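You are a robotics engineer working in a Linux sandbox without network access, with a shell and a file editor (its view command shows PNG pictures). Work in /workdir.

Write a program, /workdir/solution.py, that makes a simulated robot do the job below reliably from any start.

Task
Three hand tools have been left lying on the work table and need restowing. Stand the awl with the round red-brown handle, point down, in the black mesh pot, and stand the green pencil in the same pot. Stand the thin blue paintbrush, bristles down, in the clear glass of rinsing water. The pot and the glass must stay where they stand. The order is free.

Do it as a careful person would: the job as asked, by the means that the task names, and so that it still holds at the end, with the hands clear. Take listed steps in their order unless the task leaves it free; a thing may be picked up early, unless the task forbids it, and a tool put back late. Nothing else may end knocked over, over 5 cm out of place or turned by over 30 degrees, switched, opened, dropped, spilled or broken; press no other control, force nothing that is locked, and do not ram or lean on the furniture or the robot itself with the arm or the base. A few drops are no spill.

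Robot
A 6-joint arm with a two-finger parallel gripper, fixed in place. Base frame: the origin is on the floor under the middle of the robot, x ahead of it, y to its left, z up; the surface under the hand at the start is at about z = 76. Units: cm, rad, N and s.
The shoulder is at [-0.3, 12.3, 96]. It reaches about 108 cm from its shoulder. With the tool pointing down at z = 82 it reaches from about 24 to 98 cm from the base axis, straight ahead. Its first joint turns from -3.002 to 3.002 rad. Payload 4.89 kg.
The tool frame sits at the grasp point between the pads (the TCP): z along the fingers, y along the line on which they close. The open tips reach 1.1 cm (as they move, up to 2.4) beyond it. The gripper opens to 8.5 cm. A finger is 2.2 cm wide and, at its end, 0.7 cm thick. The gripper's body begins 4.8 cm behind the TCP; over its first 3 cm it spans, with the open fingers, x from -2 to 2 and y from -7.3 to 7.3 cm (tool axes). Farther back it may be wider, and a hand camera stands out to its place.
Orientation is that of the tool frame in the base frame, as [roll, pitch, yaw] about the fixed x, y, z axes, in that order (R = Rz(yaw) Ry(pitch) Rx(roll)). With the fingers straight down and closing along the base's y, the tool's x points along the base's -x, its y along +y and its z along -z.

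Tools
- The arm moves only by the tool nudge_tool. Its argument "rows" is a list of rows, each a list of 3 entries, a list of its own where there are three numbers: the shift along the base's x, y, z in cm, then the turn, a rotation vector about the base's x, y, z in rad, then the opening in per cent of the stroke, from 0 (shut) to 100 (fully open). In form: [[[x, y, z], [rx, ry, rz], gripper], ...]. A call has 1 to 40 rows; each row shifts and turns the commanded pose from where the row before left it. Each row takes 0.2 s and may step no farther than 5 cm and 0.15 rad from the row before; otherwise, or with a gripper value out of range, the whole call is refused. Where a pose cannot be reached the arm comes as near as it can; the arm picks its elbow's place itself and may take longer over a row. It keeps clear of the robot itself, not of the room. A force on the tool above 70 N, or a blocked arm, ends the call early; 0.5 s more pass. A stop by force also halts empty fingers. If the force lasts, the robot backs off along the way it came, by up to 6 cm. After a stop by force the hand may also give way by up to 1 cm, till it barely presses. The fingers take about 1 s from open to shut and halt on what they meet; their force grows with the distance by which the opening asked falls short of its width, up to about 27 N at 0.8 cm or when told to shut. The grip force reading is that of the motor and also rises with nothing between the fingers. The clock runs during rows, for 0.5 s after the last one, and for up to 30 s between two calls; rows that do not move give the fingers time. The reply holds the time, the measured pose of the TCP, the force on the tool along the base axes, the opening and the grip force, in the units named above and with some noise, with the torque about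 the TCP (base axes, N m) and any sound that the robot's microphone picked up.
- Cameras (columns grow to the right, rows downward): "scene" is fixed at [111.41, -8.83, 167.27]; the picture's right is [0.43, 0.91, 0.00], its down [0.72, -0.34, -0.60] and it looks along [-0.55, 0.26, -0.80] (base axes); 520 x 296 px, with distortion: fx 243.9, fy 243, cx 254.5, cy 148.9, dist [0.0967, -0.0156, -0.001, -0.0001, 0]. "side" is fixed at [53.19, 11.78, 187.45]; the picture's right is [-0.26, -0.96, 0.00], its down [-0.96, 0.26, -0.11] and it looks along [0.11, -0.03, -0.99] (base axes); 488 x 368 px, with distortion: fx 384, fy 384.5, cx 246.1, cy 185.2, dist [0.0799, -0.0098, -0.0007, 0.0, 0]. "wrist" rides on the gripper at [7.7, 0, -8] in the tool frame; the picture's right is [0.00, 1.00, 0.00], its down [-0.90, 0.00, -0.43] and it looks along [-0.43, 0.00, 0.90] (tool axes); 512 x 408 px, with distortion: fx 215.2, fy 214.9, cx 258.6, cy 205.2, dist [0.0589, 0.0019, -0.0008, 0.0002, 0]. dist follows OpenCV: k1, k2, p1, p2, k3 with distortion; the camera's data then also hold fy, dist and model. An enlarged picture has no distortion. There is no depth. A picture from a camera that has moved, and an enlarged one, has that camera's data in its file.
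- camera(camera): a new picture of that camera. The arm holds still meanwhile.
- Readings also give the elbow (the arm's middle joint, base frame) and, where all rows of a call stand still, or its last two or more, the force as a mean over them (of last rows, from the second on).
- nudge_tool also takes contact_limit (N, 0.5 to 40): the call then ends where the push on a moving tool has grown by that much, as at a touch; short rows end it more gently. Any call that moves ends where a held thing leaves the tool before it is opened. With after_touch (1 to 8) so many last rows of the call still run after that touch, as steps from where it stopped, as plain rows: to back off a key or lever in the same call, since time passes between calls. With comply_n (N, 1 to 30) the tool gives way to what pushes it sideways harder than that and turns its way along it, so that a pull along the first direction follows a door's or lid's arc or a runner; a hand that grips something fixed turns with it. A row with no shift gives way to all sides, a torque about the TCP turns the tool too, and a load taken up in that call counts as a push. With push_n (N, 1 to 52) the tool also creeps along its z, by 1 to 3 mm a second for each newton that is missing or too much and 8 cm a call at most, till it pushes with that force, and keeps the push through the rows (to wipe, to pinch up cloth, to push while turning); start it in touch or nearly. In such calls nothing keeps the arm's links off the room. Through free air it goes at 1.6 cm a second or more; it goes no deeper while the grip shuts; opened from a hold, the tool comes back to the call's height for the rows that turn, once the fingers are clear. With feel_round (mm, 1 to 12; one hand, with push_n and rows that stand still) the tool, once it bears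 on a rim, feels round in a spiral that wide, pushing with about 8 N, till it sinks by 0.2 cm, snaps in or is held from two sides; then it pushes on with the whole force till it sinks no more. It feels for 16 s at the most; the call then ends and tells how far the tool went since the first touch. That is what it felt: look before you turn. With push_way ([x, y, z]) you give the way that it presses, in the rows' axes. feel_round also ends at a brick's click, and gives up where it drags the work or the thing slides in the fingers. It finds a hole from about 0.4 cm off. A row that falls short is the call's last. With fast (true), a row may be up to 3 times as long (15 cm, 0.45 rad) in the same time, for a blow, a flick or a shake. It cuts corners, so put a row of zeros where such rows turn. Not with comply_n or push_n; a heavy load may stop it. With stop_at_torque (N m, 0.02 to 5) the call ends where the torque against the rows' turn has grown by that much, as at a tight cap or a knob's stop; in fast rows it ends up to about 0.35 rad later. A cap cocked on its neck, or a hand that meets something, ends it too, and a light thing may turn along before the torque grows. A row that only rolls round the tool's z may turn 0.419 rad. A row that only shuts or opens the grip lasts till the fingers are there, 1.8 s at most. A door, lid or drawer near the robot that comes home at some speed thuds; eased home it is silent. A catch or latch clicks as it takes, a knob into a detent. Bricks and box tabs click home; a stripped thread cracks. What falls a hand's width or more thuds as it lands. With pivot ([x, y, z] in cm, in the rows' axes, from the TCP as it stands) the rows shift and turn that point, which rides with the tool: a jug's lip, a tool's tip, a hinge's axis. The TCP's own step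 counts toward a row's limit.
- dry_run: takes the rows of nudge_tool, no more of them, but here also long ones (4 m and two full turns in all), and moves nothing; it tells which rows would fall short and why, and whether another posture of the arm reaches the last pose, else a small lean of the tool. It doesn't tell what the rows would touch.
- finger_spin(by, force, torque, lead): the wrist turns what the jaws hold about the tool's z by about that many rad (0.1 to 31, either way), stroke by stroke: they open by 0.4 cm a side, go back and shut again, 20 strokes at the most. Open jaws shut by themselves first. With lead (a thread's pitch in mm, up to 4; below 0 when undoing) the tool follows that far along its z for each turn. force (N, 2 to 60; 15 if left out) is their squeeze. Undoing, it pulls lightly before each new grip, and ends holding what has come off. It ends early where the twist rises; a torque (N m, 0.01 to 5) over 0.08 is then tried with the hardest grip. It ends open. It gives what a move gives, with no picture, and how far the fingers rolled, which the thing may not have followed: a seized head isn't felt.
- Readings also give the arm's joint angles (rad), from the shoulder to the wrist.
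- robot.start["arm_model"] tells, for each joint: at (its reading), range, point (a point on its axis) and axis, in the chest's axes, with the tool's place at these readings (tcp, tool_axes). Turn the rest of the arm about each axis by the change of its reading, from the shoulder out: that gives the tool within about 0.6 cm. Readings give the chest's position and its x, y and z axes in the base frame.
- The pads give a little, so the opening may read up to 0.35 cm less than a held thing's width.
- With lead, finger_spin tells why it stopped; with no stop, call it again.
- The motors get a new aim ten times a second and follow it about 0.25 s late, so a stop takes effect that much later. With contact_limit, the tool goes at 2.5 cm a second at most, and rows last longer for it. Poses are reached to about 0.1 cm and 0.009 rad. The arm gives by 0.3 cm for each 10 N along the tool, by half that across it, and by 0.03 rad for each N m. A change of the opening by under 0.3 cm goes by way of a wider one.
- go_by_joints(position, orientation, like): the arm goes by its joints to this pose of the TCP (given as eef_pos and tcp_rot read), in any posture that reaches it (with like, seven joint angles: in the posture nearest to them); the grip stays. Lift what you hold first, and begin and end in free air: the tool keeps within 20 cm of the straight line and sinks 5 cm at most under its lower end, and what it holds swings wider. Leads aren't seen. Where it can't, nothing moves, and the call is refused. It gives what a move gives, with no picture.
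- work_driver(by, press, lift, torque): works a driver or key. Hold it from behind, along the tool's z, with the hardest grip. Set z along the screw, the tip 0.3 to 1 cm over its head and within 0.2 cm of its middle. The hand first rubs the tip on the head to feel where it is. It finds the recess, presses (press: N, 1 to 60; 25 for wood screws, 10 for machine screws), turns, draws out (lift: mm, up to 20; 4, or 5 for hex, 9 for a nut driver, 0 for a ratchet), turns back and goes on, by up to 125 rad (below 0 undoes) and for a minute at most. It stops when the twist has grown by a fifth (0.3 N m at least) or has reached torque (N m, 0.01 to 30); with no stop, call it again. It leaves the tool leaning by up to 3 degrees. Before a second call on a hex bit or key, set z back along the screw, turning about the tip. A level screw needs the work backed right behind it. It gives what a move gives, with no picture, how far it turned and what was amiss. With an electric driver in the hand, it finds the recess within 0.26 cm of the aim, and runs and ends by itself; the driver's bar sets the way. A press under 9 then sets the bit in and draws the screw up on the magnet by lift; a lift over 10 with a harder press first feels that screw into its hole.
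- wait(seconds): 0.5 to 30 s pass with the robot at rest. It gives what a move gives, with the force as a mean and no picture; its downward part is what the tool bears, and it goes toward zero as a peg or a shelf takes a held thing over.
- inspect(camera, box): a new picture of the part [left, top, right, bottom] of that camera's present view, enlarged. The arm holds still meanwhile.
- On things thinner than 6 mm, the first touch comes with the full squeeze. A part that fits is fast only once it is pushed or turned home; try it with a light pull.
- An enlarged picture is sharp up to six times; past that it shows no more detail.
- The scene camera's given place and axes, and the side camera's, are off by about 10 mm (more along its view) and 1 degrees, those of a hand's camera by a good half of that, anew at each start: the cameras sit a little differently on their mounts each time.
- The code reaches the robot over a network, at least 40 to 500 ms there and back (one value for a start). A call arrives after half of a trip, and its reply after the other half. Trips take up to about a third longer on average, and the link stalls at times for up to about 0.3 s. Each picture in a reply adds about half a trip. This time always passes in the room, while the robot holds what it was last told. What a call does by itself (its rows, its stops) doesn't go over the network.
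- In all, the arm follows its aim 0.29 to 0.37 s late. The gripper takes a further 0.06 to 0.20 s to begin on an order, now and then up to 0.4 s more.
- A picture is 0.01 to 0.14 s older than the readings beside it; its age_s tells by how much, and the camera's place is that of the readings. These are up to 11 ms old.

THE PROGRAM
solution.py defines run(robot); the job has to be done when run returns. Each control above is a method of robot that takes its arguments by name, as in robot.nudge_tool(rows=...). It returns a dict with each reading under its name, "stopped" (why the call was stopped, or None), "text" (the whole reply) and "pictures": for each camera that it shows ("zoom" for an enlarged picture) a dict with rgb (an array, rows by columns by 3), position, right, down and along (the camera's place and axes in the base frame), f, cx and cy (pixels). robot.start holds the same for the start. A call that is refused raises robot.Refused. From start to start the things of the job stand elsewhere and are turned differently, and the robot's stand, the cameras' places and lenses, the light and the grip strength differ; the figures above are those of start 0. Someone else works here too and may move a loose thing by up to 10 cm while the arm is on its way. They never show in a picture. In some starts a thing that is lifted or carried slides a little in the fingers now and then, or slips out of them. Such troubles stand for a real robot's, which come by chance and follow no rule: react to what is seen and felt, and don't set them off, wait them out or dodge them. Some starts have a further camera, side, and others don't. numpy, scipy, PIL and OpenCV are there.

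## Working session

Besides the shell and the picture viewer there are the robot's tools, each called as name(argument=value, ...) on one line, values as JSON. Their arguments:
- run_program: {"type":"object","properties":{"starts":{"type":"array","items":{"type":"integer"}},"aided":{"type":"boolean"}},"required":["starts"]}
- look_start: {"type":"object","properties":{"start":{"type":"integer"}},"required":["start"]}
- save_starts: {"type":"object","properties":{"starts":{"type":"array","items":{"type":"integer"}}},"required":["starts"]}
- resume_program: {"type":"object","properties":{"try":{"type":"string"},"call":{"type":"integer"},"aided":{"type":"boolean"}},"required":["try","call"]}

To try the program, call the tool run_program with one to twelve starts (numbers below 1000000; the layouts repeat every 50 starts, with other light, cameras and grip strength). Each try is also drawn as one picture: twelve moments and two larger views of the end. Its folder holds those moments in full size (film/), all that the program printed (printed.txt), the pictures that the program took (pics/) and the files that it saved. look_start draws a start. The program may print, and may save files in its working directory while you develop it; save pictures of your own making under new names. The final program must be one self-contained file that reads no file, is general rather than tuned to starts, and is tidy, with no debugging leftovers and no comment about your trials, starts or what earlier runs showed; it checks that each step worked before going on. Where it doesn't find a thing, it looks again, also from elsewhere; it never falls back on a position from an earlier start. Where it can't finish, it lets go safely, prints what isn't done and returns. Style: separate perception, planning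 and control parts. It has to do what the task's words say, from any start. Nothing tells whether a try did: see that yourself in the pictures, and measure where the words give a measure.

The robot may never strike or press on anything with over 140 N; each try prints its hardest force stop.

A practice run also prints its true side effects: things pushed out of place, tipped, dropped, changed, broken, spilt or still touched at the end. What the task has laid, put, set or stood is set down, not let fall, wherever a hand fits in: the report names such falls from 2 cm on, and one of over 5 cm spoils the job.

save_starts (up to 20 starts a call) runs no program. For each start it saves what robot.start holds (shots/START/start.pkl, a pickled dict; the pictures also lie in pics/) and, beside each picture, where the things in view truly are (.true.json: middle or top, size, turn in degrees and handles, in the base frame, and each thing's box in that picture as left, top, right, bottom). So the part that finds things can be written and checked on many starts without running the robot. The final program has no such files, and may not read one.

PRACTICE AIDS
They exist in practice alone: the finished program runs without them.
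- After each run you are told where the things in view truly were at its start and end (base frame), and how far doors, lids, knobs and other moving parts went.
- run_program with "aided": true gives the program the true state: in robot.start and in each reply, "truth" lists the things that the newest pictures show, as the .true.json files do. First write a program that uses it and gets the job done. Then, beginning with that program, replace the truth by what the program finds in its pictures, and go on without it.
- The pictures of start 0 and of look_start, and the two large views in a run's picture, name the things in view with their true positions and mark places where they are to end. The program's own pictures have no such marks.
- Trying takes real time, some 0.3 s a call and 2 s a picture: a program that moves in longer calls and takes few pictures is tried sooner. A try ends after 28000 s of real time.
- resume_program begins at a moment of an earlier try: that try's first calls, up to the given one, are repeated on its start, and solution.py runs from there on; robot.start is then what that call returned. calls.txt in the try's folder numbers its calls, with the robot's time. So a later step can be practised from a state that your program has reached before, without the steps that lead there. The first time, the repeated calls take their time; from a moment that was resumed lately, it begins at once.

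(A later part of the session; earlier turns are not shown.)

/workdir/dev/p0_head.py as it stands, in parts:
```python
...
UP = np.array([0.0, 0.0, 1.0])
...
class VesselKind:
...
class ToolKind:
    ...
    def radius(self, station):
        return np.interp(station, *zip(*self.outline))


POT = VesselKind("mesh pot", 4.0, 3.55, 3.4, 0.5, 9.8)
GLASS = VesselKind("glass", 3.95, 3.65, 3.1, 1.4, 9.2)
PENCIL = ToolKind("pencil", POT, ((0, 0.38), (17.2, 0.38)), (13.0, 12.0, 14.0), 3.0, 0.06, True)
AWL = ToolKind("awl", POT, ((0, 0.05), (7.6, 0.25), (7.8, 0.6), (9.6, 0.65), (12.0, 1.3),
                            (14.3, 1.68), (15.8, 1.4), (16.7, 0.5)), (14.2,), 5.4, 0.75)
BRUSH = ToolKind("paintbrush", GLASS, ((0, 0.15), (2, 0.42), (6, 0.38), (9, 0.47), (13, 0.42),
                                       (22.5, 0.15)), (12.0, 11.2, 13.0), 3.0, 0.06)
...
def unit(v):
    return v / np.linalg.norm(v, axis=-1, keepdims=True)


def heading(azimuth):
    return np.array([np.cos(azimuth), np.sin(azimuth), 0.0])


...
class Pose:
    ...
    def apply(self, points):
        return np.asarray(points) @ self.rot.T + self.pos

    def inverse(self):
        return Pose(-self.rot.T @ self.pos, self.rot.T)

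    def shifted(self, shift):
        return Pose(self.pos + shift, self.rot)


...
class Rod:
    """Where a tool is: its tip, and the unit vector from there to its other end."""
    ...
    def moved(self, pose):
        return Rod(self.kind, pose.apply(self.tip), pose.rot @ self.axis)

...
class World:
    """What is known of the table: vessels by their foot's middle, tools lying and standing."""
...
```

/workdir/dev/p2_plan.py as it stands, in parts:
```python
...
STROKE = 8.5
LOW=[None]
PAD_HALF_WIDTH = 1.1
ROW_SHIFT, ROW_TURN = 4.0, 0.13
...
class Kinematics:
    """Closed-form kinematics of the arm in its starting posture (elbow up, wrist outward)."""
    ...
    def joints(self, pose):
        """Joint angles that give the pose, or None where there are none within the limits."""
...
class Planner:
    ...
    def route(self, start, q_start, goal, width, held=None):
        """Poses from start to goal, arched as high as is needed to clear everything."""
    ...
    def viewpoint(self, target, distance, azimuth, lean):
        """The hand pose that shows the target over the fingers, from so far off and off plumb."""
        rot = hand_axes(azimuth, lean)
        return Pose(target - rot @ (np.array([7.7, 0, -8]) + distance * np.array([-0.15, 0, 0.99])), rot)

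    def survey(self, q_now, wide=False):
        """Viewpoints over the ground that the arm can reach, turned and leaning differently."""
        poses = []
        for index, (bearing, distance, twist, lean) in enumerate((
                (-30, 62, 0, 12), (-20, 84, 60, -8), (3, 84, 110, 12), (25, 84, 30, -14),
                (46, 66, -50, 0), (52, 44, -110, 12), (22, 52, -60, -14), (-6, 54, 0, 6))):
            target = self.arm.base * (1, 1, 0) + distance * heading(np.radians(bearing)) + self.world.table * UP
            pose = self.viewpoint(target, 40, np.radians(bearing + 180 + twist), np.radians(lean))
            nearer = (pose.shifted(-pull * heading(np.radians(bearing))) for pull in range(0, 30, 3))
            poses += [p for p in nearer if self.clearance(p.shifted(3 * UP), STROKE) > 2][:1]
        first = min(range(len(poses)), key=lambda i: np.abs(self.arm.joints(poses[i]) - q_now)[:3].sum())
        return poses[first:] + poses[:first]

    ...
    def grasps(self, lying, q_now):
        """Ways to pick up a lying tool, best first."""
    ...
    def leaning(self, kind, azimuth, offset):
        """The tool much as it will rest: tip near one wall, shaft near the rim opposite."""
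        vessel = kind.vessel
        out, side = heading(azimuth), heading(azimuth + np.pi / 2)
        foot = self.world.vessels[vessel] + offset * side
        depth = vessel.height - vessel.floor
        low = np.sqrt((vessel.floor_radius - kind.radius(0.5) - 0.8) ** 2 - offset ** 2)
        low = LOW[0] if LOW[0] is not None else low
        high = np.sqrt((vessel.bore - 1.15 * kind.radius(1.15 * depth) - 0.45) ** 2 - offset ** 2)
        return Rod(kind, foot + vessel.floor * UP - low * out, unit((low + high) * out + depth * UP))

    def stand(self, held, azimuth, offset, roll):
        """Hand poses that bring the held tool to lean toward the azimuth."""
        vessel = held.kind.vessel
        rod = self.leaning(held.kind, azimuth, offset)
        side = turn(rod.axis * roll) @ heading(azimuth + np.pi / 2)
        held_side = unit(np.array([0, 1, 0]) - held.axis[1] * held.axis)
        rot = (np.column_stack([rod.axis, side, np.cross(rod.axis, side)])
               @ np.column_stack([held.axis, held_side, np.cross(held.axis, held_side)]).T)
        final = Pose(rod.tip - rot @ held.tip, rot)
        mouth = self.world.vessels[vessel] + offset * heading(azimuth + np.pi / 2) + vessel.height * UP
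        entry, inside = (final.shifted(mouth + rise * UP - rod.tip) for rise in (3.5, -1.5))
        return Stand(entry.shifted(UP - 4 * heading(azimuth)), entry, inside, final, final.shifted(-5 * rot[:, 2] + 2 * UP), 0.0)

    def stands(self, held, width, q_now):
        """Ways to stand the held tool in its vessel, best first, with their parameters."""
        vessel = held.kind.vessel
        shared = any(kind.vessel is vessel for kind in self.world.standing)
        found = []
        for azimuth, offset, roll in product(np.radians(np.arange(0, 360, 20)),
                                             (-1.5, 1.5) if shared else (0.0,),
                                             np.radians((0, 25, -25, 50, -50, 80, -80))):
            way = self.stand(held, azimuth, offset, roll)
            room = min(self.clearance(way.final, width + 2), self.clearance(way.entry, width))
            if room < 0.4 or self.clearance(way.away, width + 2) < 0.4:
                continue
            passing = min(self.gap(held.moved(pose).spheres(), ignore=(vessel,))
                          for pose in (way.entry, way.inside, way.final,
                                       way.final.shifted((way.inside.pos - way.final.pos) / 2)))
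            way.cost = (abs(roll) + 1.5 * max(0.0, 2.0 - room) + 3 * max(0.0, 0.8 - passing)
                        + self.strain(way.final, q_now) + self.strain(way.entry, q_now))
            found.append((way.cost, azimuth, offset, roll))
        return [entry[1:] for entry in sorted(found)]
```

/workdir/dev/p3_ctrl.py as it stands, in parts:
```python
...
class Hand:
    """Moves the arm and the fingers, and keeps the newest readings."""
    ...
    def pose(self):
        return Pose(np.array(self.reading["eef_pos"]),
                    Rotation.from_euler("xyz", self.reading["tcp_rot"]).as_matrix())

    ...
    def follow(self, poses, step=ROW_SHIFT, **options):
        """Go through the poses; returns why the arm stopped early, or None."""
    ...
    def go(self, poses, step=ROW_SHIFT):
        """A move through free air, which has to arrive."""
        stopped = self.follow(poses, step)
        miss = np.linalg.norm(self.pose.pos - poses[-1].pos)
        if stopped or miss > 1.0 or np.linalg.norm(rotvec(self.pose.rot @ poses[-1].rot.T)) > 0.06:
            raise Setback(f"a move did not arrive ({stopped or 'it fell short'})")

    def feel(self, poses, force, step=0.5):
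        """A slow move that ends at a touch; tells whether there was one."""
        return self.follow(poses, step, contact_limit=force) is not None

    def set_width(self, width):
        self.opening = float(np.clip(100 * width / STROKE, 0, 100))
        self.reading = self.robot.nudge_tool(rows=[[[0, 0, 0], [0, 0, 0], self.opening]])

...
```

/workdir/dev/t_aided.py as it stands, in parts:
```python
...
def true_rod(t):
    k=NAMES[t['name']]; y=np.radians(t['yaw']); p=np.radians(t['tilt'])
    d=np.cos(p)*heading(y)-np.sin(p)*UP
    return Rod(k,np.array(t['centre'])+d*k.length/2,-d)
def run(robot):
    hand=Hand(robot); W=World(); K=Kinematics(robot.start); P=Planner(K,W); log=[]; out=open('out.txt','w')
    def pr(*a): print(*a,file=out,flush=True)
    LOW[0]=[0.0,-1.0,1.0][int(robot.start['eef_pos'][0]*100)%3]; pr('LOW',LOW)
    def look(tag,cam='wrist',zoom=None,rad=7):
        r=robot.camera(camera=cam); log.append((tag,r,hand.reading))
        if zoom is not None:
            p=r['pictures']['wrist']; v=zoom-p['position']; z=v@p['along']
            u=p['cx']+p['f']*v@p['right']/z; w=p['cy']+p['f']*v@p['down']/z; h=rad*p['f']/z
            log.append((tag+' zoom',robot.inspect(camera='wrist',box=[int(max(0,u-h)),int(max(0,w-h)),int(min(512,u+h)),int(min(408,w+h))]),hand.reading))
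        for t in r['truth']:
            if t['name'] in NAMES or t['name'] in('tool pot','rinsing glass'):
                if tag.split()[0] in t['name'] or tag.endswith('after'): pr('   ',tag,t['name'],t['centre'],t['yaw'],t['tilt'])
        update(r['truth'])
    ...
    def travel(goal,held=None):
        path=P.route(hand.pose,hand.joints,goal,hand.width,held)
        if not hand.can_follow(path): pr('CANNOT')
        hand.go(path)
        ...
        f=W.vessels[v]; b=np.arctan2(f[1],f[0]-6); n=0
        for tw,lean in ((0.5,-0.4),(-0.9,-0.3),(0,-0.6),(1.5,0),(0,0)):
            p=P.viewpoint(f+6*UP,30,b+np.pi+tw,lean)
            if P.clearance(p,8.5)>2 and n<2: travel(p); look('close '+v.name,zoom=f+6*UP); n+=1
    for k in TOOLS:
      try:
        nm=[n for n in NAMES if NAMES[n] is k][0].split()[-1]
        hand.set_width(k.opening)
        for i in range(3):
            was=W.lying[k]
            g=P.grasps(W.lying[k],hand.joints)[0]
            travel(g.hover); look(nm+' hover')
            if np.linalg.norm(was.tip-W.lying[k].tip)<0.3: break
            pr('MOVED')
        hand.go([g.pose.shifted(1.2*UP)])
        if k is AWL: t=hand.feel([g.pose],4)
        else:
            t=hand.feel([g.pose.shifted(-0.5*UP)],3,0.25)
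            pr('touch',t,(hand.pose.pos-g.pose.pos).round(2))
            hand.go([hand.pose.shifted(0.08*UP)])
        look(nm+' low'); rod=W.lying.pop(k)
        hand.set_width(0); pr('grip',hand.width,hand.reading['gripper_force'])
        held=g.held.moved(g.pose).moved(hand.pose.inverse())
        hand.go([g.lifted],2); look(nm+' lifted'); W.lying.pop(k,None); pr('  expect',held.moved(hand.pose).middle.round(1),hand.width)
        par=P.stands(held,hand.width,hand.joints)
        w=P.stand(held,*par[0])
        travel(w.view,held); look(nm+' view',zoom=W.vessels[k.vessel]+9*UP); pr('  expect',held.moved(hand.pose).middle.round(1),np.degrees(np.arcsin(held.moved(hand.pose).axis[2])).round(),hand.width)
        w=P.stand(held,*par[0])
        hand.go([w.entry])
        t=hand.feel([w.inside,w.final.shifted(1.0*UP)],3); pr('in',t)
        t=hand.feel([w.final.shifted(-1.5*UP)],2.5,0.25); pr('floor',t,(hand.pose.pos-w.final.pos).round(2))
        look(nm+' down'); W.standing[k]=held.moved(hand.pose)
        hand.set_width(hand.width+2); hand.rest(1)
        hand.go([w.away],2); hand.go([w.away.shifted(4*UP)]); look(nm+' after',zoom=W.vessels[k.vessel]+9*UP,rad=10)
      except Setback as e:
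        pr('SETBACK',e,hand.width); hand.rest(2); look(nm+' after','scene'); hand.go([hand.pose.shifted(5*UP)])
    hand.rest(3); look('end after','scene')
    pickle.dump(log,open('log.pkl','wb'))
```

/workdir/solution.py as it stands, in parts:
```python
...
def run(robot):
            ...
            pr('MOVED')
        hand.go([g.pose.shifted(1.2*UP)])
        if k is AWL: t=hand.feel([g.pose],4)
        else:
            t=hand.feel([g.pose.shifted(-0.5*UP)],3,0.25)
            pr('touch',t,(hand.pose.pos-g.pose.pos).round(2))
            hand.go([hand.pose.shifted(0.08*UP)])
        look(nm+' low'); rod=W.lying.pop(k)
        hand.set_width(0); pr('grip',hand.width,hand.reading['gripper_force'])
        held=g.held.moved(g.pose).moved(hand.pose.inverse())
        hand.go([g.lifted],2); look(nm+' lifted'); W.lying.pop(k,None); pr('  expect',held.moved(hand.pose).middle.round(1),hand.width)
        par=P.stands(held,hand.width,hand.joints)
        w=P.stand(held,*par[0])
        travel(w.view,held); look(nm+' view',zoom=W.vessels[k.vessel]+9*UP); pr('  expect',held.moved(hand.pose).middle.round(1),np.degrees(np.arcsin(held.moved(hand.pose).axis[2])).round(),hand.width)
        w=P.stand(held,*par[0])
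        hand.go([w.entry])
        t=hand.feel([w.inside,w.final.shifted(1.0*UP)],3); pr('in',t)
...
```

View /workdir/dev/m1.png

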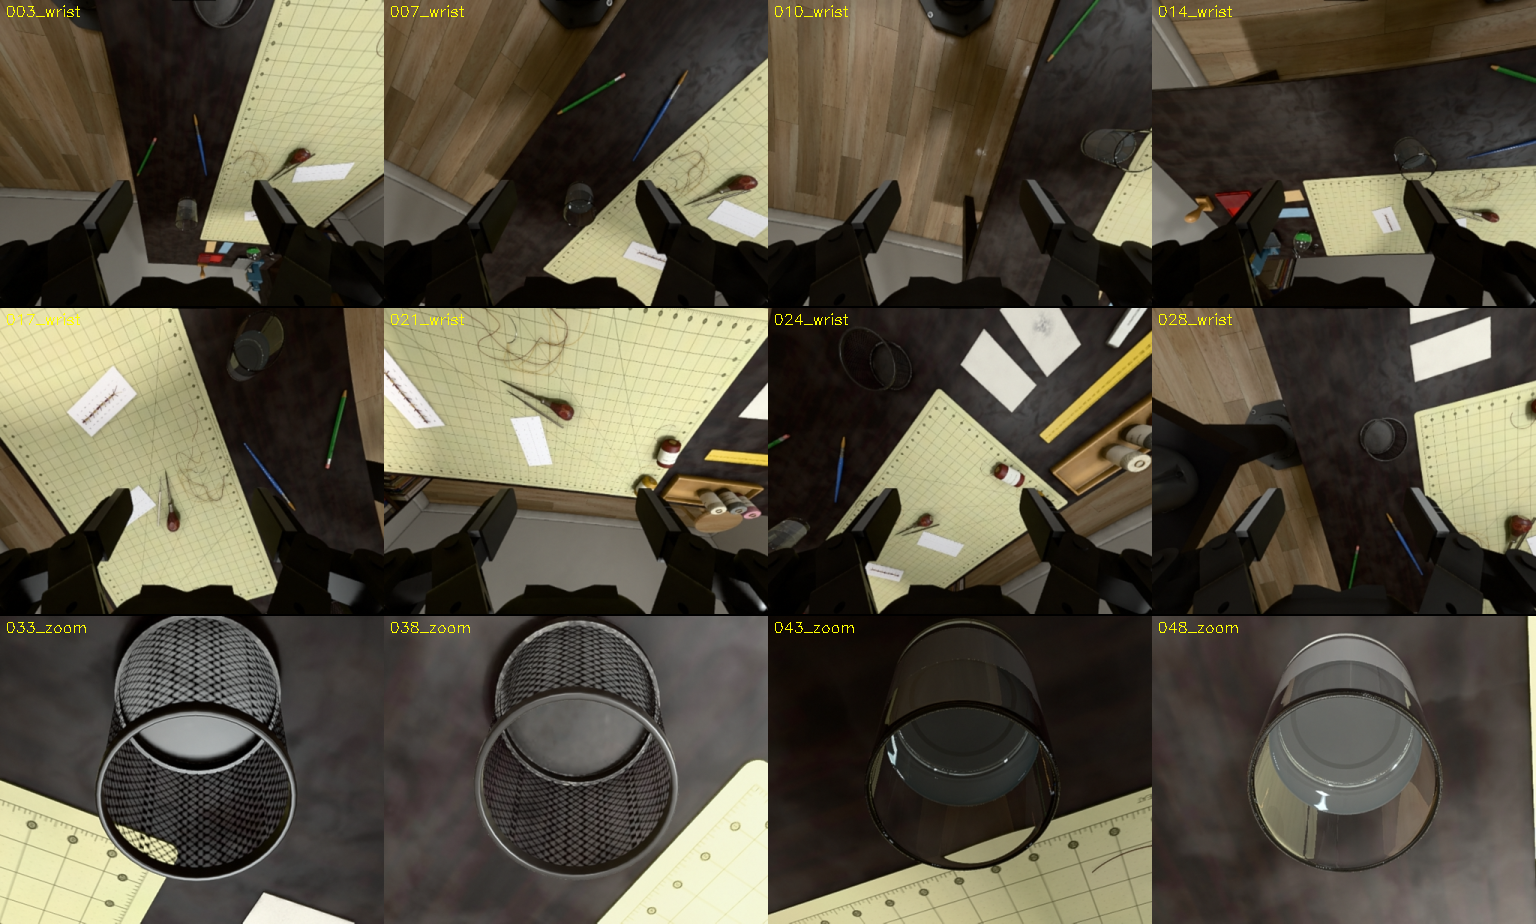

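```bash
cd /workdir; python3 - <<'E'
p='dev/p2_plan.py'; s=open(p).read()
s=s.replace("        low = LOW[0] if LOW[0] is not None else low\n","").replace("LOW=[None]\n","")
s=s.replace("self.viewpoint(target, 40,","self.viewpoint(target, 45,")
s=s.replace('''(-30, 62, 0, 12), (-20, 84, 60, -8), (3, 84, 110, 12), (25, 84, 30, -14),''','''(-22, 70, -30, 14), (-16, 86, 60, 0), (3, 80, 120, 14), (22, 80, 30, -8),''')
s=s.replace('''(46, 66, -50, 0), (52, 44, -110, 12), (22, 52, -60, -14), (-6, 54, 0, 6))):''','''(44, 62, -40, 8), (46, 46, -120, 16), (20, 50, -60, -6), (0, 58, 30, 18))):''')
s=s.replace("np.arange(0, 360, 20)","np.arange(0, 360, 15)").replace("(-1.5, 1.5) if shared","(-1.6, 1.6) if shared").replace("np.radians((0, 25, -25, 50, -50, 80, -80))","np.radians((0, 25, -25, 55, -55))")
s=s.replace("1.5 * max(0.0, 2.0 - room) + 3 * max(0.0, 0.8 - passing)","1.5 * max(0.0, 1.6 - room) + 5 * max(0.0, 0.9 - passing)")
s=s.replace('''    def stand(self, held,''','''    def resting(self, kind, azimuth):
        """Where a tool comes to rest that was let go leaning toward the azimuth."""
        vessel = kind.vessel
        depth = vessel.height - vessel.floor
        low, high = vessel.floor_radius - kind.radius(0), vessel.bore - 1.2 * kind.radius(1.2 * depth)
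        return Rod(kind, self.world.vessels[vessel] + vessel.floor * UP - low * heading(azimuth),
                   unit((low + high) * heading(azimuth) + depth * UP))

    def stand(self, held,''')
open(p,'w').write(s)
p='dev/p0_head.py'; s=open(p).read()
s=s.replace('POT = VesselKind("mesh pot", 4.0, 3.55, 3.4, 0.5, 9.8)','POT = VesselKind("mesh pot", 4.0, 3.65, 3.6, 0.45, 9.8)').replace('3.95, 3.65, 3.1, 1.4, 9.2','3.95, 3.65, 3.1, 1.1, 9.2')
open(p,'w').write(s)
p='dev/t_aided.py'; s=open(p).read()
s=s.replace("p=np.radians(t['tilt'])","p=np.radians(6 if k is AWL else 0)")
s=s.replace("    LOW[0]=[0.0,-1.0,1.0][int(robot.start['eef_pos'][0]*100)%3]; pr('LOW',LOW)\n","")
a=s.index("        for i in range(3):"); b=s.index("        hand.set_width(0)")
s=s[:a]+'''        for i in range(4):
            was=W.lying[k]
            g=P.grasps(W.lying[k],hand.joints)[0]
            travel(g.hover); look(nm+' hover')
            if np.linalg.norm(was.tip-W.lying[k].tip)>0.3: pr('MOVED at hover'); continue
            hand.go([g.pose.shifted(1.2*UP)])
            if k is AWL: t=hand.feel([g.pose],4)
            else:
                t=hand.feel([g.pose.shifted(-0.5*UP)],3,0.25)
                pr('touch',t,(hand.pose.pos-g.pose.pos).round(2))
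                hand.go([hand.pose.shifted(0.08*UP)])
            look(nm+' low')
            if np.linalg.norm(was.tip-W.lying[k].tip)<0.3: break
            pr('MOVED at low'); hand.go([g.hover])
        rod=W.lying.pop(k)
'''+s[b:]
s=s.replace("W.standing[k]=held.moved(hand.pose)","W.standing[k]=P.resting(k,par[0][0])")
s=s.replace("        w=P.stand(held,*par[0])\n        hand.go","        w=P.stand(held,*par[0]); pr('par',np.round(par[0],2),'vessel',W.vessels[k.vessel])\n        hand.go")
s=s.replace("if tag.split()[0] in t['name'] or tag.endswith('after')","if (tag.split()[0] in t['name'] and not tag.endswith(('hover','low'))) or tag=='end after'")
open(p,'w').write(s)
E
cat dev/p0_head.py dev/p2_plan.py dev/p3_ctrl.py dev/t_aided.py > solution.py; python3 - <<'E'
import pickle,numpy as np,solution as S
d=pickle.load(open('shots/0/start.pkl','rb')); K=S.Kinematics(d); P=S.Planner(K,S.World())
ps=P.survey(np.zeros(6))
for a,p in zip(ps[-1:]+ps,ps): print(p.pos.round(),K.joints(p).round(2),len(P.route(a,K.joints(a),p,8.5)))
E
python3 dev/plantest.py | cut -d'|' -f3 | tr '\n' ' '
```

```text
[ 75.   6. 110.] [-0.05  0.66  0.74  1.13  1.74 -0.55] 27
[ 71. -32. 111.] [-0.66  0.76  0.55  1.07  1.51  0.24] 14
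[ 81. -21. 113.] [-0.44  0.72  0.62  1.34  1.57 -1.21] 14
[ 81.  12. 111.] [ 0.05  0.58  0.95  1.65  1.78 -2.11] 16
[ 78.  27. 112.] [ 0.15  0.58  0.89  1.58  1.47 -0.75] 13
[ 57.  43. 112.] [0.49 0.47 1.02 1.36 1.51 0.41] 14
[ 41.  23. 111.] [ 0.07 -0.27  1.9   1.57  1.3   1.36] 23
[ 51.  19. 112.] [ 0.16 -0.08  1.72  1.7   1.65  0.86] 10
 awl c0.7 t40 n191 [2.1 1.6 0. ] t23 cl2.8 z104  awl c0.6 t40 n184 [2.4 1.6 0. ] t23 cl2.8 z104  awl c0.7 t40 n185 [ 1.8 -1.6  0. ] t23 cl2.8 z104  awl c0.7 t40 n192 [ 5.8 -1.6  0. ] t23 cl2.8 z106  awl c0.6 t40 n191 [2.4 1.6 0. ] t23 cl2.8 z104  awl c1.1 t40 n195 [ 0.  -1.6  0. ] t23 cl2.8 z104  awl c0.7 t40 n189 [1.8 1.6 0. ] t23 cl2.8 z109  awl c0.5 t40 n189 [3.1 1.6 0. ] t23 cl2.5 z104  awl c0.8 t40 n190 [ 2.4 -1.6  0. ] t23 cl2.8 z114  awl c0.6 t40 n190 [1.8 1.6 0. ] t23 cl2.8 z105  awl c0.6 t40 n190 [2.4 1.6 0. ] t23 cl2.8 z104  awl c1.0 t40 n192 [1.8 1.6 0. ] t23 cl2.8 z106  awl c0.6 t40 n191 [2.4 1.6 0. ] t23 cl2.8 z104  awl c0.6 t40 n172 [1.3 1.6 0. ] t23 cl2.8 z104  awl c0.8 t40 n191 [3.1 1.6 0. ] t23 cl2.5 z104  awl c0.7 t40 n190 [2.1 1.6 0. ] t23 cl2.8 z109  awl c0.5 t40 n190 [2.1 1.6 0. ] t23 cl2.8 z104  awl c0.6 t40 n185 [1.6 1.6 0. ] t23 cl2.8 z109  awl c0.6 t40 n190 [2.4 1.6 0. ] t23 cl2.8 z104  awl c0.6 t40 n191 [1.6 1.6 0. ] t23 cl2.8 z109 
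```

run_program(starts=[2,3,4,5,6,7,8,9,10,11,15,19], aided=true)

```text
start 2: the program ran to its end; ended at 183 s after 117 calls; force stops 0; side effects: none; picture: runs/007_start2/film.png
truly, at the start (base frame, cm): awl middle [83.8, 24.5, 77.1], turned -60.0 degrees; tool pot middle [38.5, 18.4, 80.9], turned -86.0 degrees; art brush middle [53.5, -1.3, 76.5], turned -49.0 degrees; rinsing glass middle [74.2, -5.2, 80.6], turned -109.0 degrees; pencil middle [62.6, 5.3, 76.4], turned -173.0 degrees; blank board middle [42.1, 52.0, 76.1], turned 47.0 degrees; thread roll middle [65.7, 54.8, 78.3], turned -33.0 degrees
truly, at the end (base frame, cm): awl middle [38.5, 19.7, 83.4], turned -89.0 degrees; tool pot middle [38.7, 18.7, 80.9], turned -86.0 degrees; art brush middle [77.5, -3.4, 86.1], turned -151.0 degrees; rinsing glass middle [74.2, -5.2, 80.6], turned -109.0 degrees; pencil middle [36.5, 19.0, 83.8], turned -144.0 degrees; blank board middle [42.1, 52.0, 76.1], turned 47.0 degrees; yellow thread middle [75.7, 18.7, 76.3]

start 3: the program ran to its end; ended at 190 s after 117 calls; force stops 0; side effects: none; picture: runs/007_start3/film.png
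truly, at the start (base frame, cm): awl middle [87.3, 21.0, 77.1], turned -60.0 degrees; tool pot middle [68.9, 4.7, 80.9], turned 150.0 degrees; art brush middle [50.6, -2.8, 76.5], turned -31.0 degrees; rinsing glass middle [78.3, -30.7, 80.6], turned 50.0 degrees; pencil middle [54.0, 13.5, 76.4], turned -65.0 degrees
truly, at the end (base frame, cm): awl middle [66.0, -2.2, 83.4], turned -132.0 degrees; tool pot middle [64.8, -2.4, 80.9], turned 148.0 degrees; art brush middle [76.1, -27.6, 86.1], turned -56.0 degrees; rinsing glass middle [78.3, -30.7, 80.6], turned 50.0 degrees; pencil middle [64.6, -0.8, 83.5], turned -111.0 degrees; curved needle middle [77.6, 7.0, 76.3], turned 129.0 degrees; red thread tail middle [83.4, 9.7, 76.3]; curved needle middle [83.4, 10.2, 76.3], turned 51.0 degrees; red thread middle [82.6, 11.9, 76.3]; yellow thread middle [79.2, 15.1, 76.3]; yellow thread tail middle [82.3, 14.9, 76.2]; steel pick middle [89.8, 22.7, 76.4], turned -73.0 degrees

start 4: the program ran to its end; ended at 179 s after 124 calls; force stops 0; side effects: none; picture: runs/007_start4/film.png
truly, at the start (base frame, cm): awl middle [90.9, 24.5, 77.1], turned -60.0 degrees; tool pot middle [40.9, 31.4, 80.9], turned 37.0 degrees; art brush middle [61.9, -7.3, 76.5], turned 105.0 degrees; rinsing glass middle [90.7, -24.0, 80.6], turned 104.0 degrees; pencil middle [51.8, 7.5, 76.4], turned -173.0 degrees
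truly, at the end (base frame, cm): awl middle [39.5, 31.5, 83.4], turned -41.0 degrees; tool pot middle [40.6, 31.3, 80.9], turned 37.0 degrees; art brush middle [92.6, -27.2, 86.1], turned 121.0 degrees; rinsing glass middle [90.7, -24.0, 80.6], turned 104.0 degrees; pencil middle [41.5, 32.6, 83.5], turned -140.0 degrees; blank board middle [49.1, 52.0, 76.1], turned 47.0 degrees; blank board middle [42.4, 59.4, 76.1], turned 42.0 degrees

start 5: the program ran to its end; ended at 184 s after 108 calls; force stops 0; side effects: none; picture: runs/007_start5/film.png
truly, at the start (base frame, cm): awl middle [87.3, 21.0, 77.1], turned -60.0 degrees; tool pot middle [61.5, 3.7, 80.9], turned -51.0 degrees; art brush middle [55.6, -6.8, 76.5], turned -20.0 degrees; rinsing glass middle [84.2, -13.5, 80.6], turned -46.0 degrees; pencil middle [63.7, 12.8, 76.4], turned 132.0 degrees
truly, at the end (base frame, cm): awl middle [61.3, 4.9, 83.4], turned -72.0 degrees; tool pot middle [61.9, 4.2, 80.9], turned -48.0 degrees; art brush middle [54.8, -6.3, 76.5], turned -12.0 degrees; rinsing glass middle [84.2, -13.5, 80.6], turned -46.0 degrees; pencil middle [62.1, 6.0, 83.7], turned 54.0 degrees; curved needle middle [77.6, 7.0, 76.3], turned 129.0 degrees; yellow thread middle [79.2, 15.2, 76.3]; red thread tail middle [83.4, 9.7, 76.3]; red thread middle [82.6, 11.9, 76.3]; curved needle middle [83.4, 10.2, 76.3], turned 51.0 degrees; yellow thread tail middle [82.3, 14.9, 76.2]; steel pick middle [89.8, 22.8, 76.4], turned -73.0 degrees

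start 6: the program ran to its end; ended at 178 s after 116 calls; force stops 0; side effects: none; picture: runs/007_start6/film.png
truly, at the start (base frame, cm): awl middle [87.3, 21.0, 77.1], turned -60.0 degrees; tool pot middle [48.2, 22.3, 80.9], turned -65.0 degrees; art brush middle [67.7, -13.2, 76.5], turned 42.0 degrees; rinsing glass middle [87.2, -30.2, 80.6], turned 8.0 degrees; pencil middle [53.7, -1.5, 76.4], turned -92.0 degrees; yellow thread middle [79.2, 15.1, 76.3]; red thread tail middle [83.4, 9.7, 76.3]; red thread middle [82.6, 11.9, 76.3]; yellow thread tail middle [82.3, 14.9, 76.2]
truly, at the end (base frame, cm): awl middle [47.7, 23.3, 83.4], turned -67.0 degrees; tool pot middle [47.9, 22.4, 80.9], turned -65.0 degrees; art brush middle [88.5, -33.7, 86.1], turned 109.0 degrees; rinsing glass middle [87.2, -30.2, 80.6], turned 8.0 degrees; pencil middle [49.8, 22.7, 83.7], turned -24.0 degrees; blank board middle [45.6, 48.4, 76.1], turned 47.0 degrees; red thread end middle [68.3, 45.4, 76.3]; yellow thread middle [79.2, 15.1, 76.3]; blank board middle [38.9, 55.9, 76.1], turned 42.0 degrees; thread roll middle [69.2, 51.2, 78.3], turned -33.0 degrees; yellow thread tail middle [82.3, 14.9, 76.2]

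start 7: the program ran to its end; ended at 174 s after 107 calls; force stops 0; side effects: none; picture: runs/007_start7/film.png
truly, at the start (base frame, cm): awl middle [83.8, 31.6, 77.1], turned -60.0 degrees; tool pot middle [32.5, 37.2, 80.9], turned 118.0 degrees; art brush middle [70.9, 0.5, 76.5], turned -20.0 degrees; rinsing glass middle [93.1, -15.8, 80.6], turned -135.0 degrees; pencil middle [47.9, 8.9, 76.4], turned -98.0 degrees
truly, at the end (base frame, cm): awl middle [31.9, 37.8, 83.4], turned -40.0 degrees; tool pot middle [32.6, 37.1, 80.9], turned 118.0 degrees; art brush middle [70.7, 0.6, 76.5], turned -20.0 degrees; rinsing glass middle [93.1, -15.8, 80.6], turned -135.0 degrees; pencil middle [39.2, 27.7, 76.4], turned 24.0 degrees; blank board middle [42.0, 59.1, 76.1], turned 47.0 degrees; blank board middle [35.3, 66.5, 76.1], turned 42.0 degrees

start 8: the program ran to its end; ended at 186 s after 116 calls; force stops 0; side effects: none; picture: runs/007_start8/film.png
truly, at the start (base frame, cm): awl middle [90.9, 24.5, 77.1], turned -60.0 degrees; tool pot middle [35.9, 33.0, 80.9], turned -11.0 degrees; art brush middle [74.5, 12.8, 76.5], turned 131.0 degrees; rinsing glass middle [65.8, 3.0, 80.6], turned -46.0 degrees; pencil middle [52.0, 15.4, 76.4], turned -86.0 degrees; blank board middle [49.1, 52.0, 76.1], turned 47.0 degrees; blank board middle [42.4, 59.4, 76.1], turned 42.0 degrees
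truly, at the end (base frame, cm): awl middle [35.5, 34.3, 83.4], turned -54.0 degrees; tool pot middle [35.5, 33.2, 80.9], turned -10.0 degrees; art brush middle [68.4, 0.3, 86.1], turned 132.0 degrees; rinsing glass middle [65.8, 3.0, 80.6], turned -46.0 degrees; pencil middle [36.7, 31.9, 83.6], turned -29.0 degrees; blank board middle [49.1, 52.0, 76.1], turned 47.0 degrees; blank board middle [42.4, 59.4, 76.1], turned 42.0 degrees; cover board middle [31.5, 69.7, 76.1], turned -42.0 degrees

start 9: the program ran to its end; ended at 224 s after 116 calls; force stops 0; side effects: none; picture: runs/007_start9/film.png
truly, at the start (base frame, cm): awl middle [90.9, 24.5, 77.1], turned -60.0 degrees; tool pot middle [50.5, 23.3, 80.9], turned 56.0 degrees; art brush middle [69.2, 7.2, 76.5], turned -26.0 degrees; rinsing glass middle [76.9, -11.5, 80.6], turned 155.0 degrees; pencil middle [46.4, 13.2, 76.4], turned -58.0 degrees
truly, at the end (base frame, cm): awl middle [49.8, 24.2, 83.4], turned -78.0 degrees; tool pot middle [50.2, 23.3, 80.9], turned 56.0 degrees; art brush middle [74.3, -8.8, 86.1], turned -46.0 degrees; rinsing glass middle [76.9, -11.5, 80.6], turned 155.0 degrees; pencil middle [51.8, 23.2, 83.6], turned -11.0 degrees; blank board middle [49.1, 52.0, 76.1], turned 47.0 degrees; yellow thread middle [82.8, 18.7, 76.3]; red thread end middle [71.8, 48.9, 76.3]

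start 10: the program ran to its end; ended at 177 s after 116 calls; force stops 0; side effects: none; picture: runs/007_start10/film.png
truly, at the start (base frame, cm): awl middle [90.9, 24.5, 77.1], turned -60.0 degrees; tool pot middle [37.7, 35.8, 80.9], turned -55.0 degrees; art brush middle [54.5, 20.0, 76.5], turned 116.0 degrees; rinsing glass middle [98.2, -19.1, 80.6], turned 21.0 degrees; pencil middle [49.7, 4.6, 76.4], turned 148.0 degrees; blank board middle [49.1, 52.0, 76.1], turned 47.0 degrees; blank board middle [42.4, 59.4, 76.1], turned 42.0 degrees; cover board middle [31.4, 69.7, 76.1], turned -42.0 degrees
truly, at the end (base frame, cm): awl middle [36.1, 36.0, 83.4], turned -42.0 degrees; tool pot middle [37.2, 35.7, 80.9], turned -54.0 degrees; art brush middle [98.5, -22.8, 86.1], turned 93.0 degrees; rinsing glass middle [98.2, -19.1, 80.6], turned 21.0 degrees; pencil middle [38.2, 36.9, 83.5], turned -143.0 degrees; blank board middle [49.1, 52.0, 76.1], turned 47.0 degrees; blank board middle [42.4, 59.4, 76.1], turned 42.0 degrees; cover board middle [31.4, 69.7, 76.1], turned -42.0 degrees

start 11: the program ran to its end; ended at 171 s after 116 calls; force stops 0; side effects: none; picture: runs/007_start11/film.png
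truly, at the start (base frame, cm): awl middle [94.4, 28.1, 77.1], turned -60.0 degrees; tool pot middle [59.6, 20.0, 80.9], turned 36.0 degrees; art brush middle [87.6, -5.4, 76.5], turned 121.0 degrees; rinsing glass middle [99.1, -26.3, 80.6], turned -71.0 degrees; pencil middle [66.7, 2.7, 76.4], turned -8.0 degrees; blank board middle [52.7, 55.5, 76.1], turned 47.0 degrees; blank board middle [45.9, 63.0, 76.1], turned 42.0 degrees
truly, at the end (base frame, cm): awl middle [58.4, 20.9, 83.4], turned -69.0 degrees; tool pot middle [59.2, 20.2, 80.9], turned 37.0 degrees; art brush middle [102.6, -27.6, 86.1], turned 162.0 degrees; rinsing glass middle [99.1, -26.3, 80.6], turned -71.0 degrees; pencil middle [60.9, 20.4, 83.6], turned 4.0 degrees; yellow thread middle [86.3, 22.2, 76.3]; red thread middle [89.7, 19.0, 76.3]; red thread tail middle [90.5, 16.8, 76.3]; blank board middle [52.7, 55.5, 76.1], turned 47.0 degrees

start 15: the program ran to its end; ended at 178 s after 116 calls; force stops 0; side effects: none; picture: runs/007_start15/film.png
truly, at the start (base frame, cm): awl middle [83.8, 31.6, 77.1], turned -60.0 degrees; tool pot middle [54.5, 2.8, 80.9], turned 147.0 degrees; art brush middle [55.5, 26.3, 76.5], turned 122.0 degrees; rinsing glass middle [76.9, -19.4, 80.6], turned -109.0 degrees; pencil middle [60.9, -1.2, 76.4], turned -140.0 degrees
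truly, at the end (base frame, cm): awl middle [53.4, 3.3, 83.4], turned -46.0 degrees; tool pot middle [54.3, 2.8, 80.9], turned 147.0 degrees; art brush middle [77.8, -23.0, 86.1], turned 104.0 degrees; rinsing glass middle [76.9, -19.4, 80.6], turned -109.0 degrees; pencil middle [55.7, 3.7, 83.5], turned -164.0 degrees; curved needle middle [74.0, 17.6, 76.3], turned 129.0 degrees; red thread tail middle [79.9, 20.3, 76.3]; yellow thread middle [75.7, 25.8, 76.3]; red thread middle [79.1, 22.5, 76.3]; yellow thread tail middle [78.8, 25.5, 76.2]

start 19: the program ran to its end; ended at 218 s after 116 calls; force stops 0; side effects: none; picture: runs/007_start19/film.png
truly, at the start (base frame, cm): awl middle [87.3, 28.1, 77.1], turned -60.0 degrees; tool pot middle [47.7, 15.3, 80.9], turned -110.0 degrees; art brush middle [70.1, 11.0, 76.5], turned -38.0 degrees; rinsing glass middle [80.5, -9.2, 80.6], turned -5.0 degrees; pencil middle [60.7, -3.1, 76.4], turned -46.0 degrees; blank board middle [45.6, 55.5, 76.1], turned 47.0 degrees; blank board middle [38.9, 62.9, 76.1], turned 42.0 degrees
truly, at the end (base frame, cm): awl middle [46.7, 16.0, 83.4], turned -70.0 degrees; tool pot middle [47.5, 15.3, 80.9], turned -109.0 degrees; art brush middle [83.8, -7.5, 86.1], turned -153.0 degrees; rinsing glass middle [80.5, -9.2, 80.6], turned -5.0 degrees; pencil middle [49.1, 15.1, 83.6], turned -13.0 degrees; yellow thread middle [79.2, 22.2, 76.3]; red thread middle [82.6, 19.0, 76.3]
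```

```bash
cd /workdir; grep -E "MOVED|SETBACK|CANNOT|in True|floor False" runs/007_*/out.txt | cut -c1-250; for s in 5 7; do echo == $s; grep -v "end after" runs/007_start$s/out.txt | grep -v awl| head -24 | cut -c1-150; done; echo; grep -h par runs/007_start3/out.txt; grep -h "^floor" runs/007_*/out.txt | awk '{print $NF}' | tr '\n' ' '; grep -h "^grip" runs/007_*/out.txt | tr '\n' ' '
```

```text
runs/007_start4/out.txt:MOVED at low
runs/007_start5/out.txt:in True
runs/007_start5/out.txt:floor False [-0.08 -0.05 -1.26]
runs/007_start5/out.txt:SETBACK the goal of a move is out of reach 0.79
runs/007_start7/out.txt:MOVED at low
runs/007_start7/out.txt:SETBACK a move did not arrive (stopped in row 20: the held thing left the tool; the commanded pose is now the measured one) 0.02
runs/007_start7/out.txt:SETBACK a move did not arrive (stopped in row 1: the held thing left the tool; the commanded pose is now the measured one) 0.01
== 5
touch True [ 0.02  0.01 -0.1 ]
grip 0.75 36.9
    pencil lifted pencil [63.7, 12.9, 83.5] 132.0 0
  expect [63.7 12.9 83.5] 0.75
    pencil view pencil [61.4, 3.9, 97.8] 106.0 61
  expect [61.4  3.9 97.8] 61.0 0.75
par [1.83 0.   0.  ] vessel [61.5  3.7 76. ]
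in True
floor False [-0.08 -0.05 -1.26]
    pencil down pencil [62.8, 4.8, 83.6] 57.0 116
    pencil after pencil [62.8, 4.8, 83.6] 57.0 116
touch True [-0.04 -0.04 -0.08]
grip 0.79 36.4
    brush lifted art brush [55.6, -6.8, 83.5] -14.0 3
  expect [55.6 -6.6 83.5] 0.79
SETBACK the goal of a move is out of reach 0.79
    brush after art brush [55.6, -6.8, 83.5] -14.0 3
grip 3.39 36.2
  expect [87.2 20.9 84.1] 3.39
  expect [63.5  3.1 98. ] 69.0 3.32
par [ 1.83 -1.6   0.  ] vessel [61.5  3.7 76. ]
in False
floor True [ 0.01  0.09 -0.35]
== 7
touch True [-0.03  0.   -0.08]
MOVED at low
touch True [-0.15  0.03 -0.09]
grip 0.69 36.6
    pencil lifted pencil [55.0, 5.5, 83.5] -97.0 100
  expect [55.1  5.6 83.6] 0.69
SETBACK a move did not arrive (stopped in row 20: the held thing left the tool; the commanded pose is now the measured one) 0.02
    pencil after pencil [39.2, 27.7, 76.4] 24.0 0
touch True [-0.12 -0.03 -0.09]
grip 0.76 37.6
    brush lifted art brush [70.7, 0.6, 76.5] -20.0 0
  expect [70.9  0.4 83.5] 0.01
SETBACK a move did not arrive (stopped in row 1: the held thing left the tool; the commanded pose is now the measured one) 0.01
    brush after art brush [70.7, 0.6, 76.5] -20.0 0
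grip 3.33 38.3
  expect [84.1 31.7 84.1] 3.33
  expect [32.5 37.  97.7] 63.0 3.33
par [2.36 0.   0.  ] vessel [32.5 37.2 76. ]
in False
floor True [-0.01  0.02 -0.05]

par [1.05 0.   0.  ] vessel [65.1 -2.  76. ]
par [2.09 0.   0.  ] vessel [ 78.3 -30.7  76. ]
par [ 1.05 -1.6   0.  ] vessel [64.9 -2.4 76. ]
-0.04] 0.01] -0.12] ] -0.03] -0.07] 0.03] -0.13] -0.03] 0.12] -0.06] -0.08] 0.09] -0.04] -0.07] -0.03] 0.01] -0.02] -0.03] 0.06] -0.09] -1.26] -0.35] ] -0.03] -0.05] -0.05] 0.01] 0.22] -0.19] -0.02] -0.04] -0.14] grip 0.78 23.9 grip 0.75 23.6 grip 3.35 23.4 grip 0.79 28.2 grip 0.77 27.5 grip 3.36 28.2 grip 0.77 43.7 grip 0.76 43.7 grip 3.34 43.6 grip 0.76 37.3 grip 0.77 36.9 grip 3.37 36.7 grip 0.75 42.7 grip 0.8 43.2 grip 3.37 42.7 grip 0.74 22.5 grip 0.78 22.8 grip 3.35 22.9 grip 0.76 39.9 grip 0.75 39.8 grip 3.35 39.5 grip 0.75 36.9 grip 0.79 36.4 grip 3.39 36.2 grip 0.77 35.3 grip 0.75 35.5 grip 3.4 35.9 grip 0.69 36.6 grip 0.76 37.6 grip 3.33 38.3 grip 0.75 31.9 grip 0.74 31.8 grip 3.37 32.4 grip 0.78 25.0 grip 0.75 25.0 grip 3.35 24.7 
```

```bash
cd /workdir; cat > dev/show.py <<'E'
import sys,pickle,cv2,numpy as np
# usage: show.py out ncol scale run:tag ...
out=sys.argv[1]; n=int(sys.argv[2]); sc=float(sys.argv[3]); ims=[]
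for a in sys.argv[4:]:
    run,tags=a.split(':'); L=pickle.load(open(f'runs/{run}/log.pkl','rb'))
    for tag,r,st in L:
        if tag in tags.split(','):
            p=list(r['pictures'].values())[0]; im=cv2.resize(np.ascontiguousarray(p['rgb'][:,:,::-1]),None,fx=sc,fy=sc,interpolation=cv2.INTER_AREA)
            cv2.putText(im,run[4:]+' '+tag,(5,14),0,0.45,(0,255,255),1); ims.append(im)
H=max(i.shape[0] for i in ims);W=max(i.shape[1] for i in ims)
ims=[np.pad(i,((0,H-i.shape[0]),(0,W-i.shape[1]),(0,0))) for i in ims]
while len(ims)%n: ims.append(ims[0]*0)
cv2.imwrite(out,np.vstack([np.hstack(ims[i:i+n]) for i in range(0,len(ims),n)]))
E
python3 dev/show.py dev/m1.png 4 0.7 "007_start5:pencil lifted,pencil view,pencil down,pencil after" "007_start7:pencil low,pencil lifted,brush low"; sed -n 36,62p runs/007_start5/calls.txt | tr '\n' ';'; echo;  sed -n 48,80p runs/007_start7/calls.txt | tr '\n' ';'
```

```text
36 54.0 s inspect;37 54.2 s dry_run;38 59.0 s nudge_tool;39 59.1 s camera;40 59.3 s inspect;41 61.1 s nudge_tool;42 61.6 s dry_run;43 70.4 s nudge_tool;44 70.5 s camera;45 71.5 s nudge_tool;46 73.8 s nudge_tool;47 74.8 s nudge_tool;48 74.9 s camera;49 76.5 s nudge_tool;50 78.1 s nudge_tool;51 78.2 s camera;52 78.9 s dry_run;53 84.6 s nudge_tool;54 84.8 s camera;55 84.9 s inspect;56 86.2 s nudge_tool;57 87.0 s nudge_tool;58 95.8 s nudge_tool;59 100.4 s nudge_tool;60 100.5 s camera;61 101.9 s nudge_tool;62 103.5 s wait;
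48 80.5 s camera;49 81.8 s nudge_tool;50 82.3 s dry_run;51 83.9 s nudge_tool;52 84.1 s camera;53 85.2 s nudge_tool;54 87.5 s nudge_tool;55 88.5 s nudge_tool;56 88.7 s camera;57 90.4 s nudge_tool;58 92.0 s nudge_tool;59 92.2 s camera;60 92.8 s dry_run;61 98.1 s nudge_tool;62 100.8 s wait;63 101.0 s camera;64 102.3 s nudge_tool;65 103.8 s nudge_tool;66 104.2 s dry_run;67 113.0 s nudge_tool;68 115.8 s nudge_tool;69 116.0 s camera;70 117.1 s nudge_tool;71 119.4 s nudge_tool;72 120.4 s nudge_tool;73 120.6 s camera;74 122.3 s nudge_tool;75 123.9 s nudge_tool;76 124.1 s camera;77 124.7 s dry_run;78 125.5 s nudge_tool;79 128.2 s wait;80 128.4 s camera;
```

View /workdir/dev/m1.png

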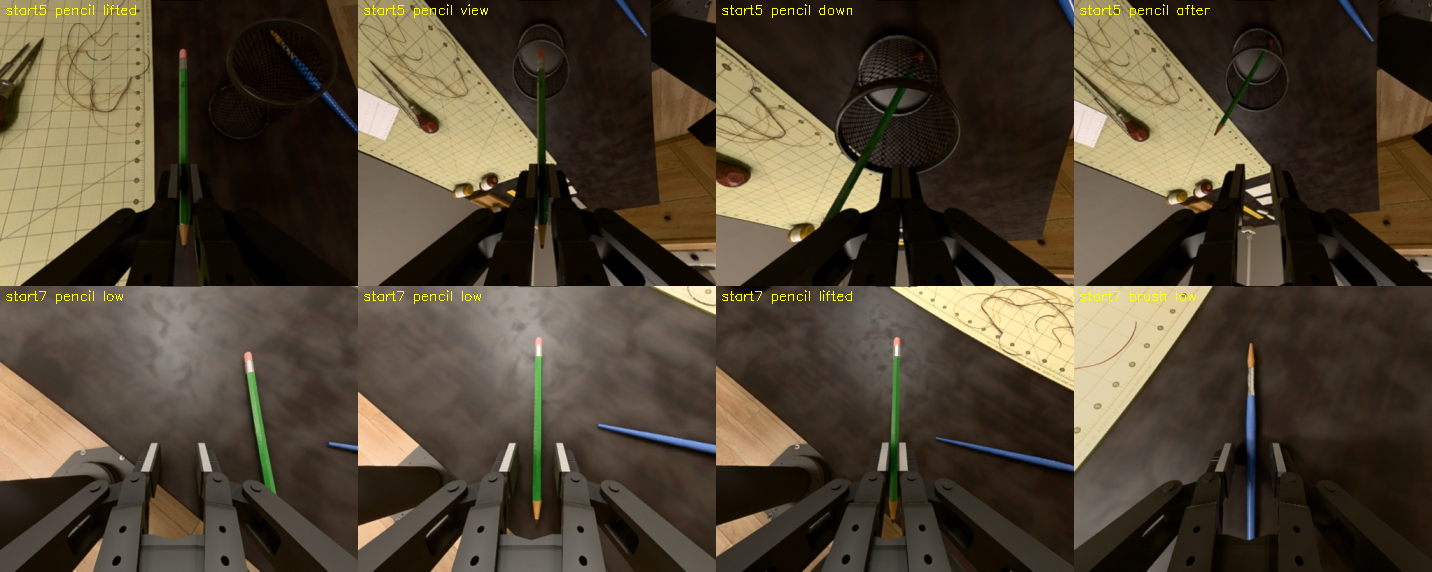

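```bash
cd /workdir; cat > dev/t_slip.py <<'E'
NAMES={'pencil':PENCIL,'awl':AWL,'art brush':BRUSH}
def true_rod(t):
    k=NAMES[t['name']]; y=np.radians(t['yaw']); p=np.radians(6 if k is AWL else 0)
    d=np.cos(p)*heading(y)-np.sin(p)*UP
    return Rod(k,np.array(t['centre'])+d*k.length/2,-d)
def run(robot):
    hand=Hand(robot); W=World(); K=Kinematics(robot.start); P=Planner(K,W); out=open('out.txt','w')
    def pr(*a): print(*a,file=out,flush=True)
    def update(T):
        for t in T:
            if t['name']=='tool pot': W.vessels[POT]=np.array(t['centre'][:2]+[76.])
            if t['name']=='rinsing glass': W.vessels[GLASS]=np.array(t['centre'][:2]+[76.])
            if t['name'] in NAMES and t['centre'][2]<77.5: W.lying[NAMES[t['name']]]=true_rod(t)
    def look(): update(robot.camera(camera='wrist')['truth'])
    update(robot.start['truth'])
    for k,tilt in ((PENCIL,0),(BRUSH,0),(PENCIL,40),(BRUSH,40),(PENCIL,40),(BRUSH,22),(AWL,40)):
      try:
        hand.set_width(k.opening); update(robot.camera(camera='scene')['truth'])
        for i in range(3):
            was=W.lying[k]
            G=[g for g in P.grasps(W.lying[k],hand.joints) if abs(np.degrees(np.arccos(-g.pose.rot[2,2]))-tilt)<1]; g=G[0]
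            hand.go(P.route(hand.pose,hand.joints,g.hover,hand.width)); hand.go([g.pose.shifted(1.2*UP)]); look()
            if np.linalg.norm(was.tip-W.lying[k].tip)<0.3: break
            hand.go([g.hover])
        if k is AWL: hand.feel([g.pose],4)
        else: hand.feel([g.pose.shifted(-0.5*UP)],3,0.25); hand.go([hand.pose.shifted(0.08*UP)])
        hand.set_width(0); base=hand.pose; pr('==',k.name,tilt,hand.width,hand.reading['time'])
        def rep():
            t=[t for t in hand.reading['truth'] if NAMES.get(t['name']) is k][0]
            pr('  ',hand.reading['time'],hand.width,hand.reading['gripper_force'],hand.pose.inverse().apply(t['centre']).round(1),t['foot_top_z'],hand.reading['stopped'])
        rep()
        for sh in ((0,0,3),(0,0,7),(6,6,9),(0,0,9),(6,6,9),(0,0,9),(6,6,9),(0,0,7),(0,0,0.2)):
            st=hand.follow([base.shifted(np.array(sh,float))],1.2); rep()
            if hand.width<0.2: break
        hand.set_width(k.opening); hand.go([g.hover])
      except (Setback,IndexError) as e: pr('SETBACK',e)
E
cat dev/p0_head.py dev/p2_plan.py dev/p3_ctrl.py dev/t_slip.py > solution.py; python3 -c "import solution"
```

```text
(no output)
```

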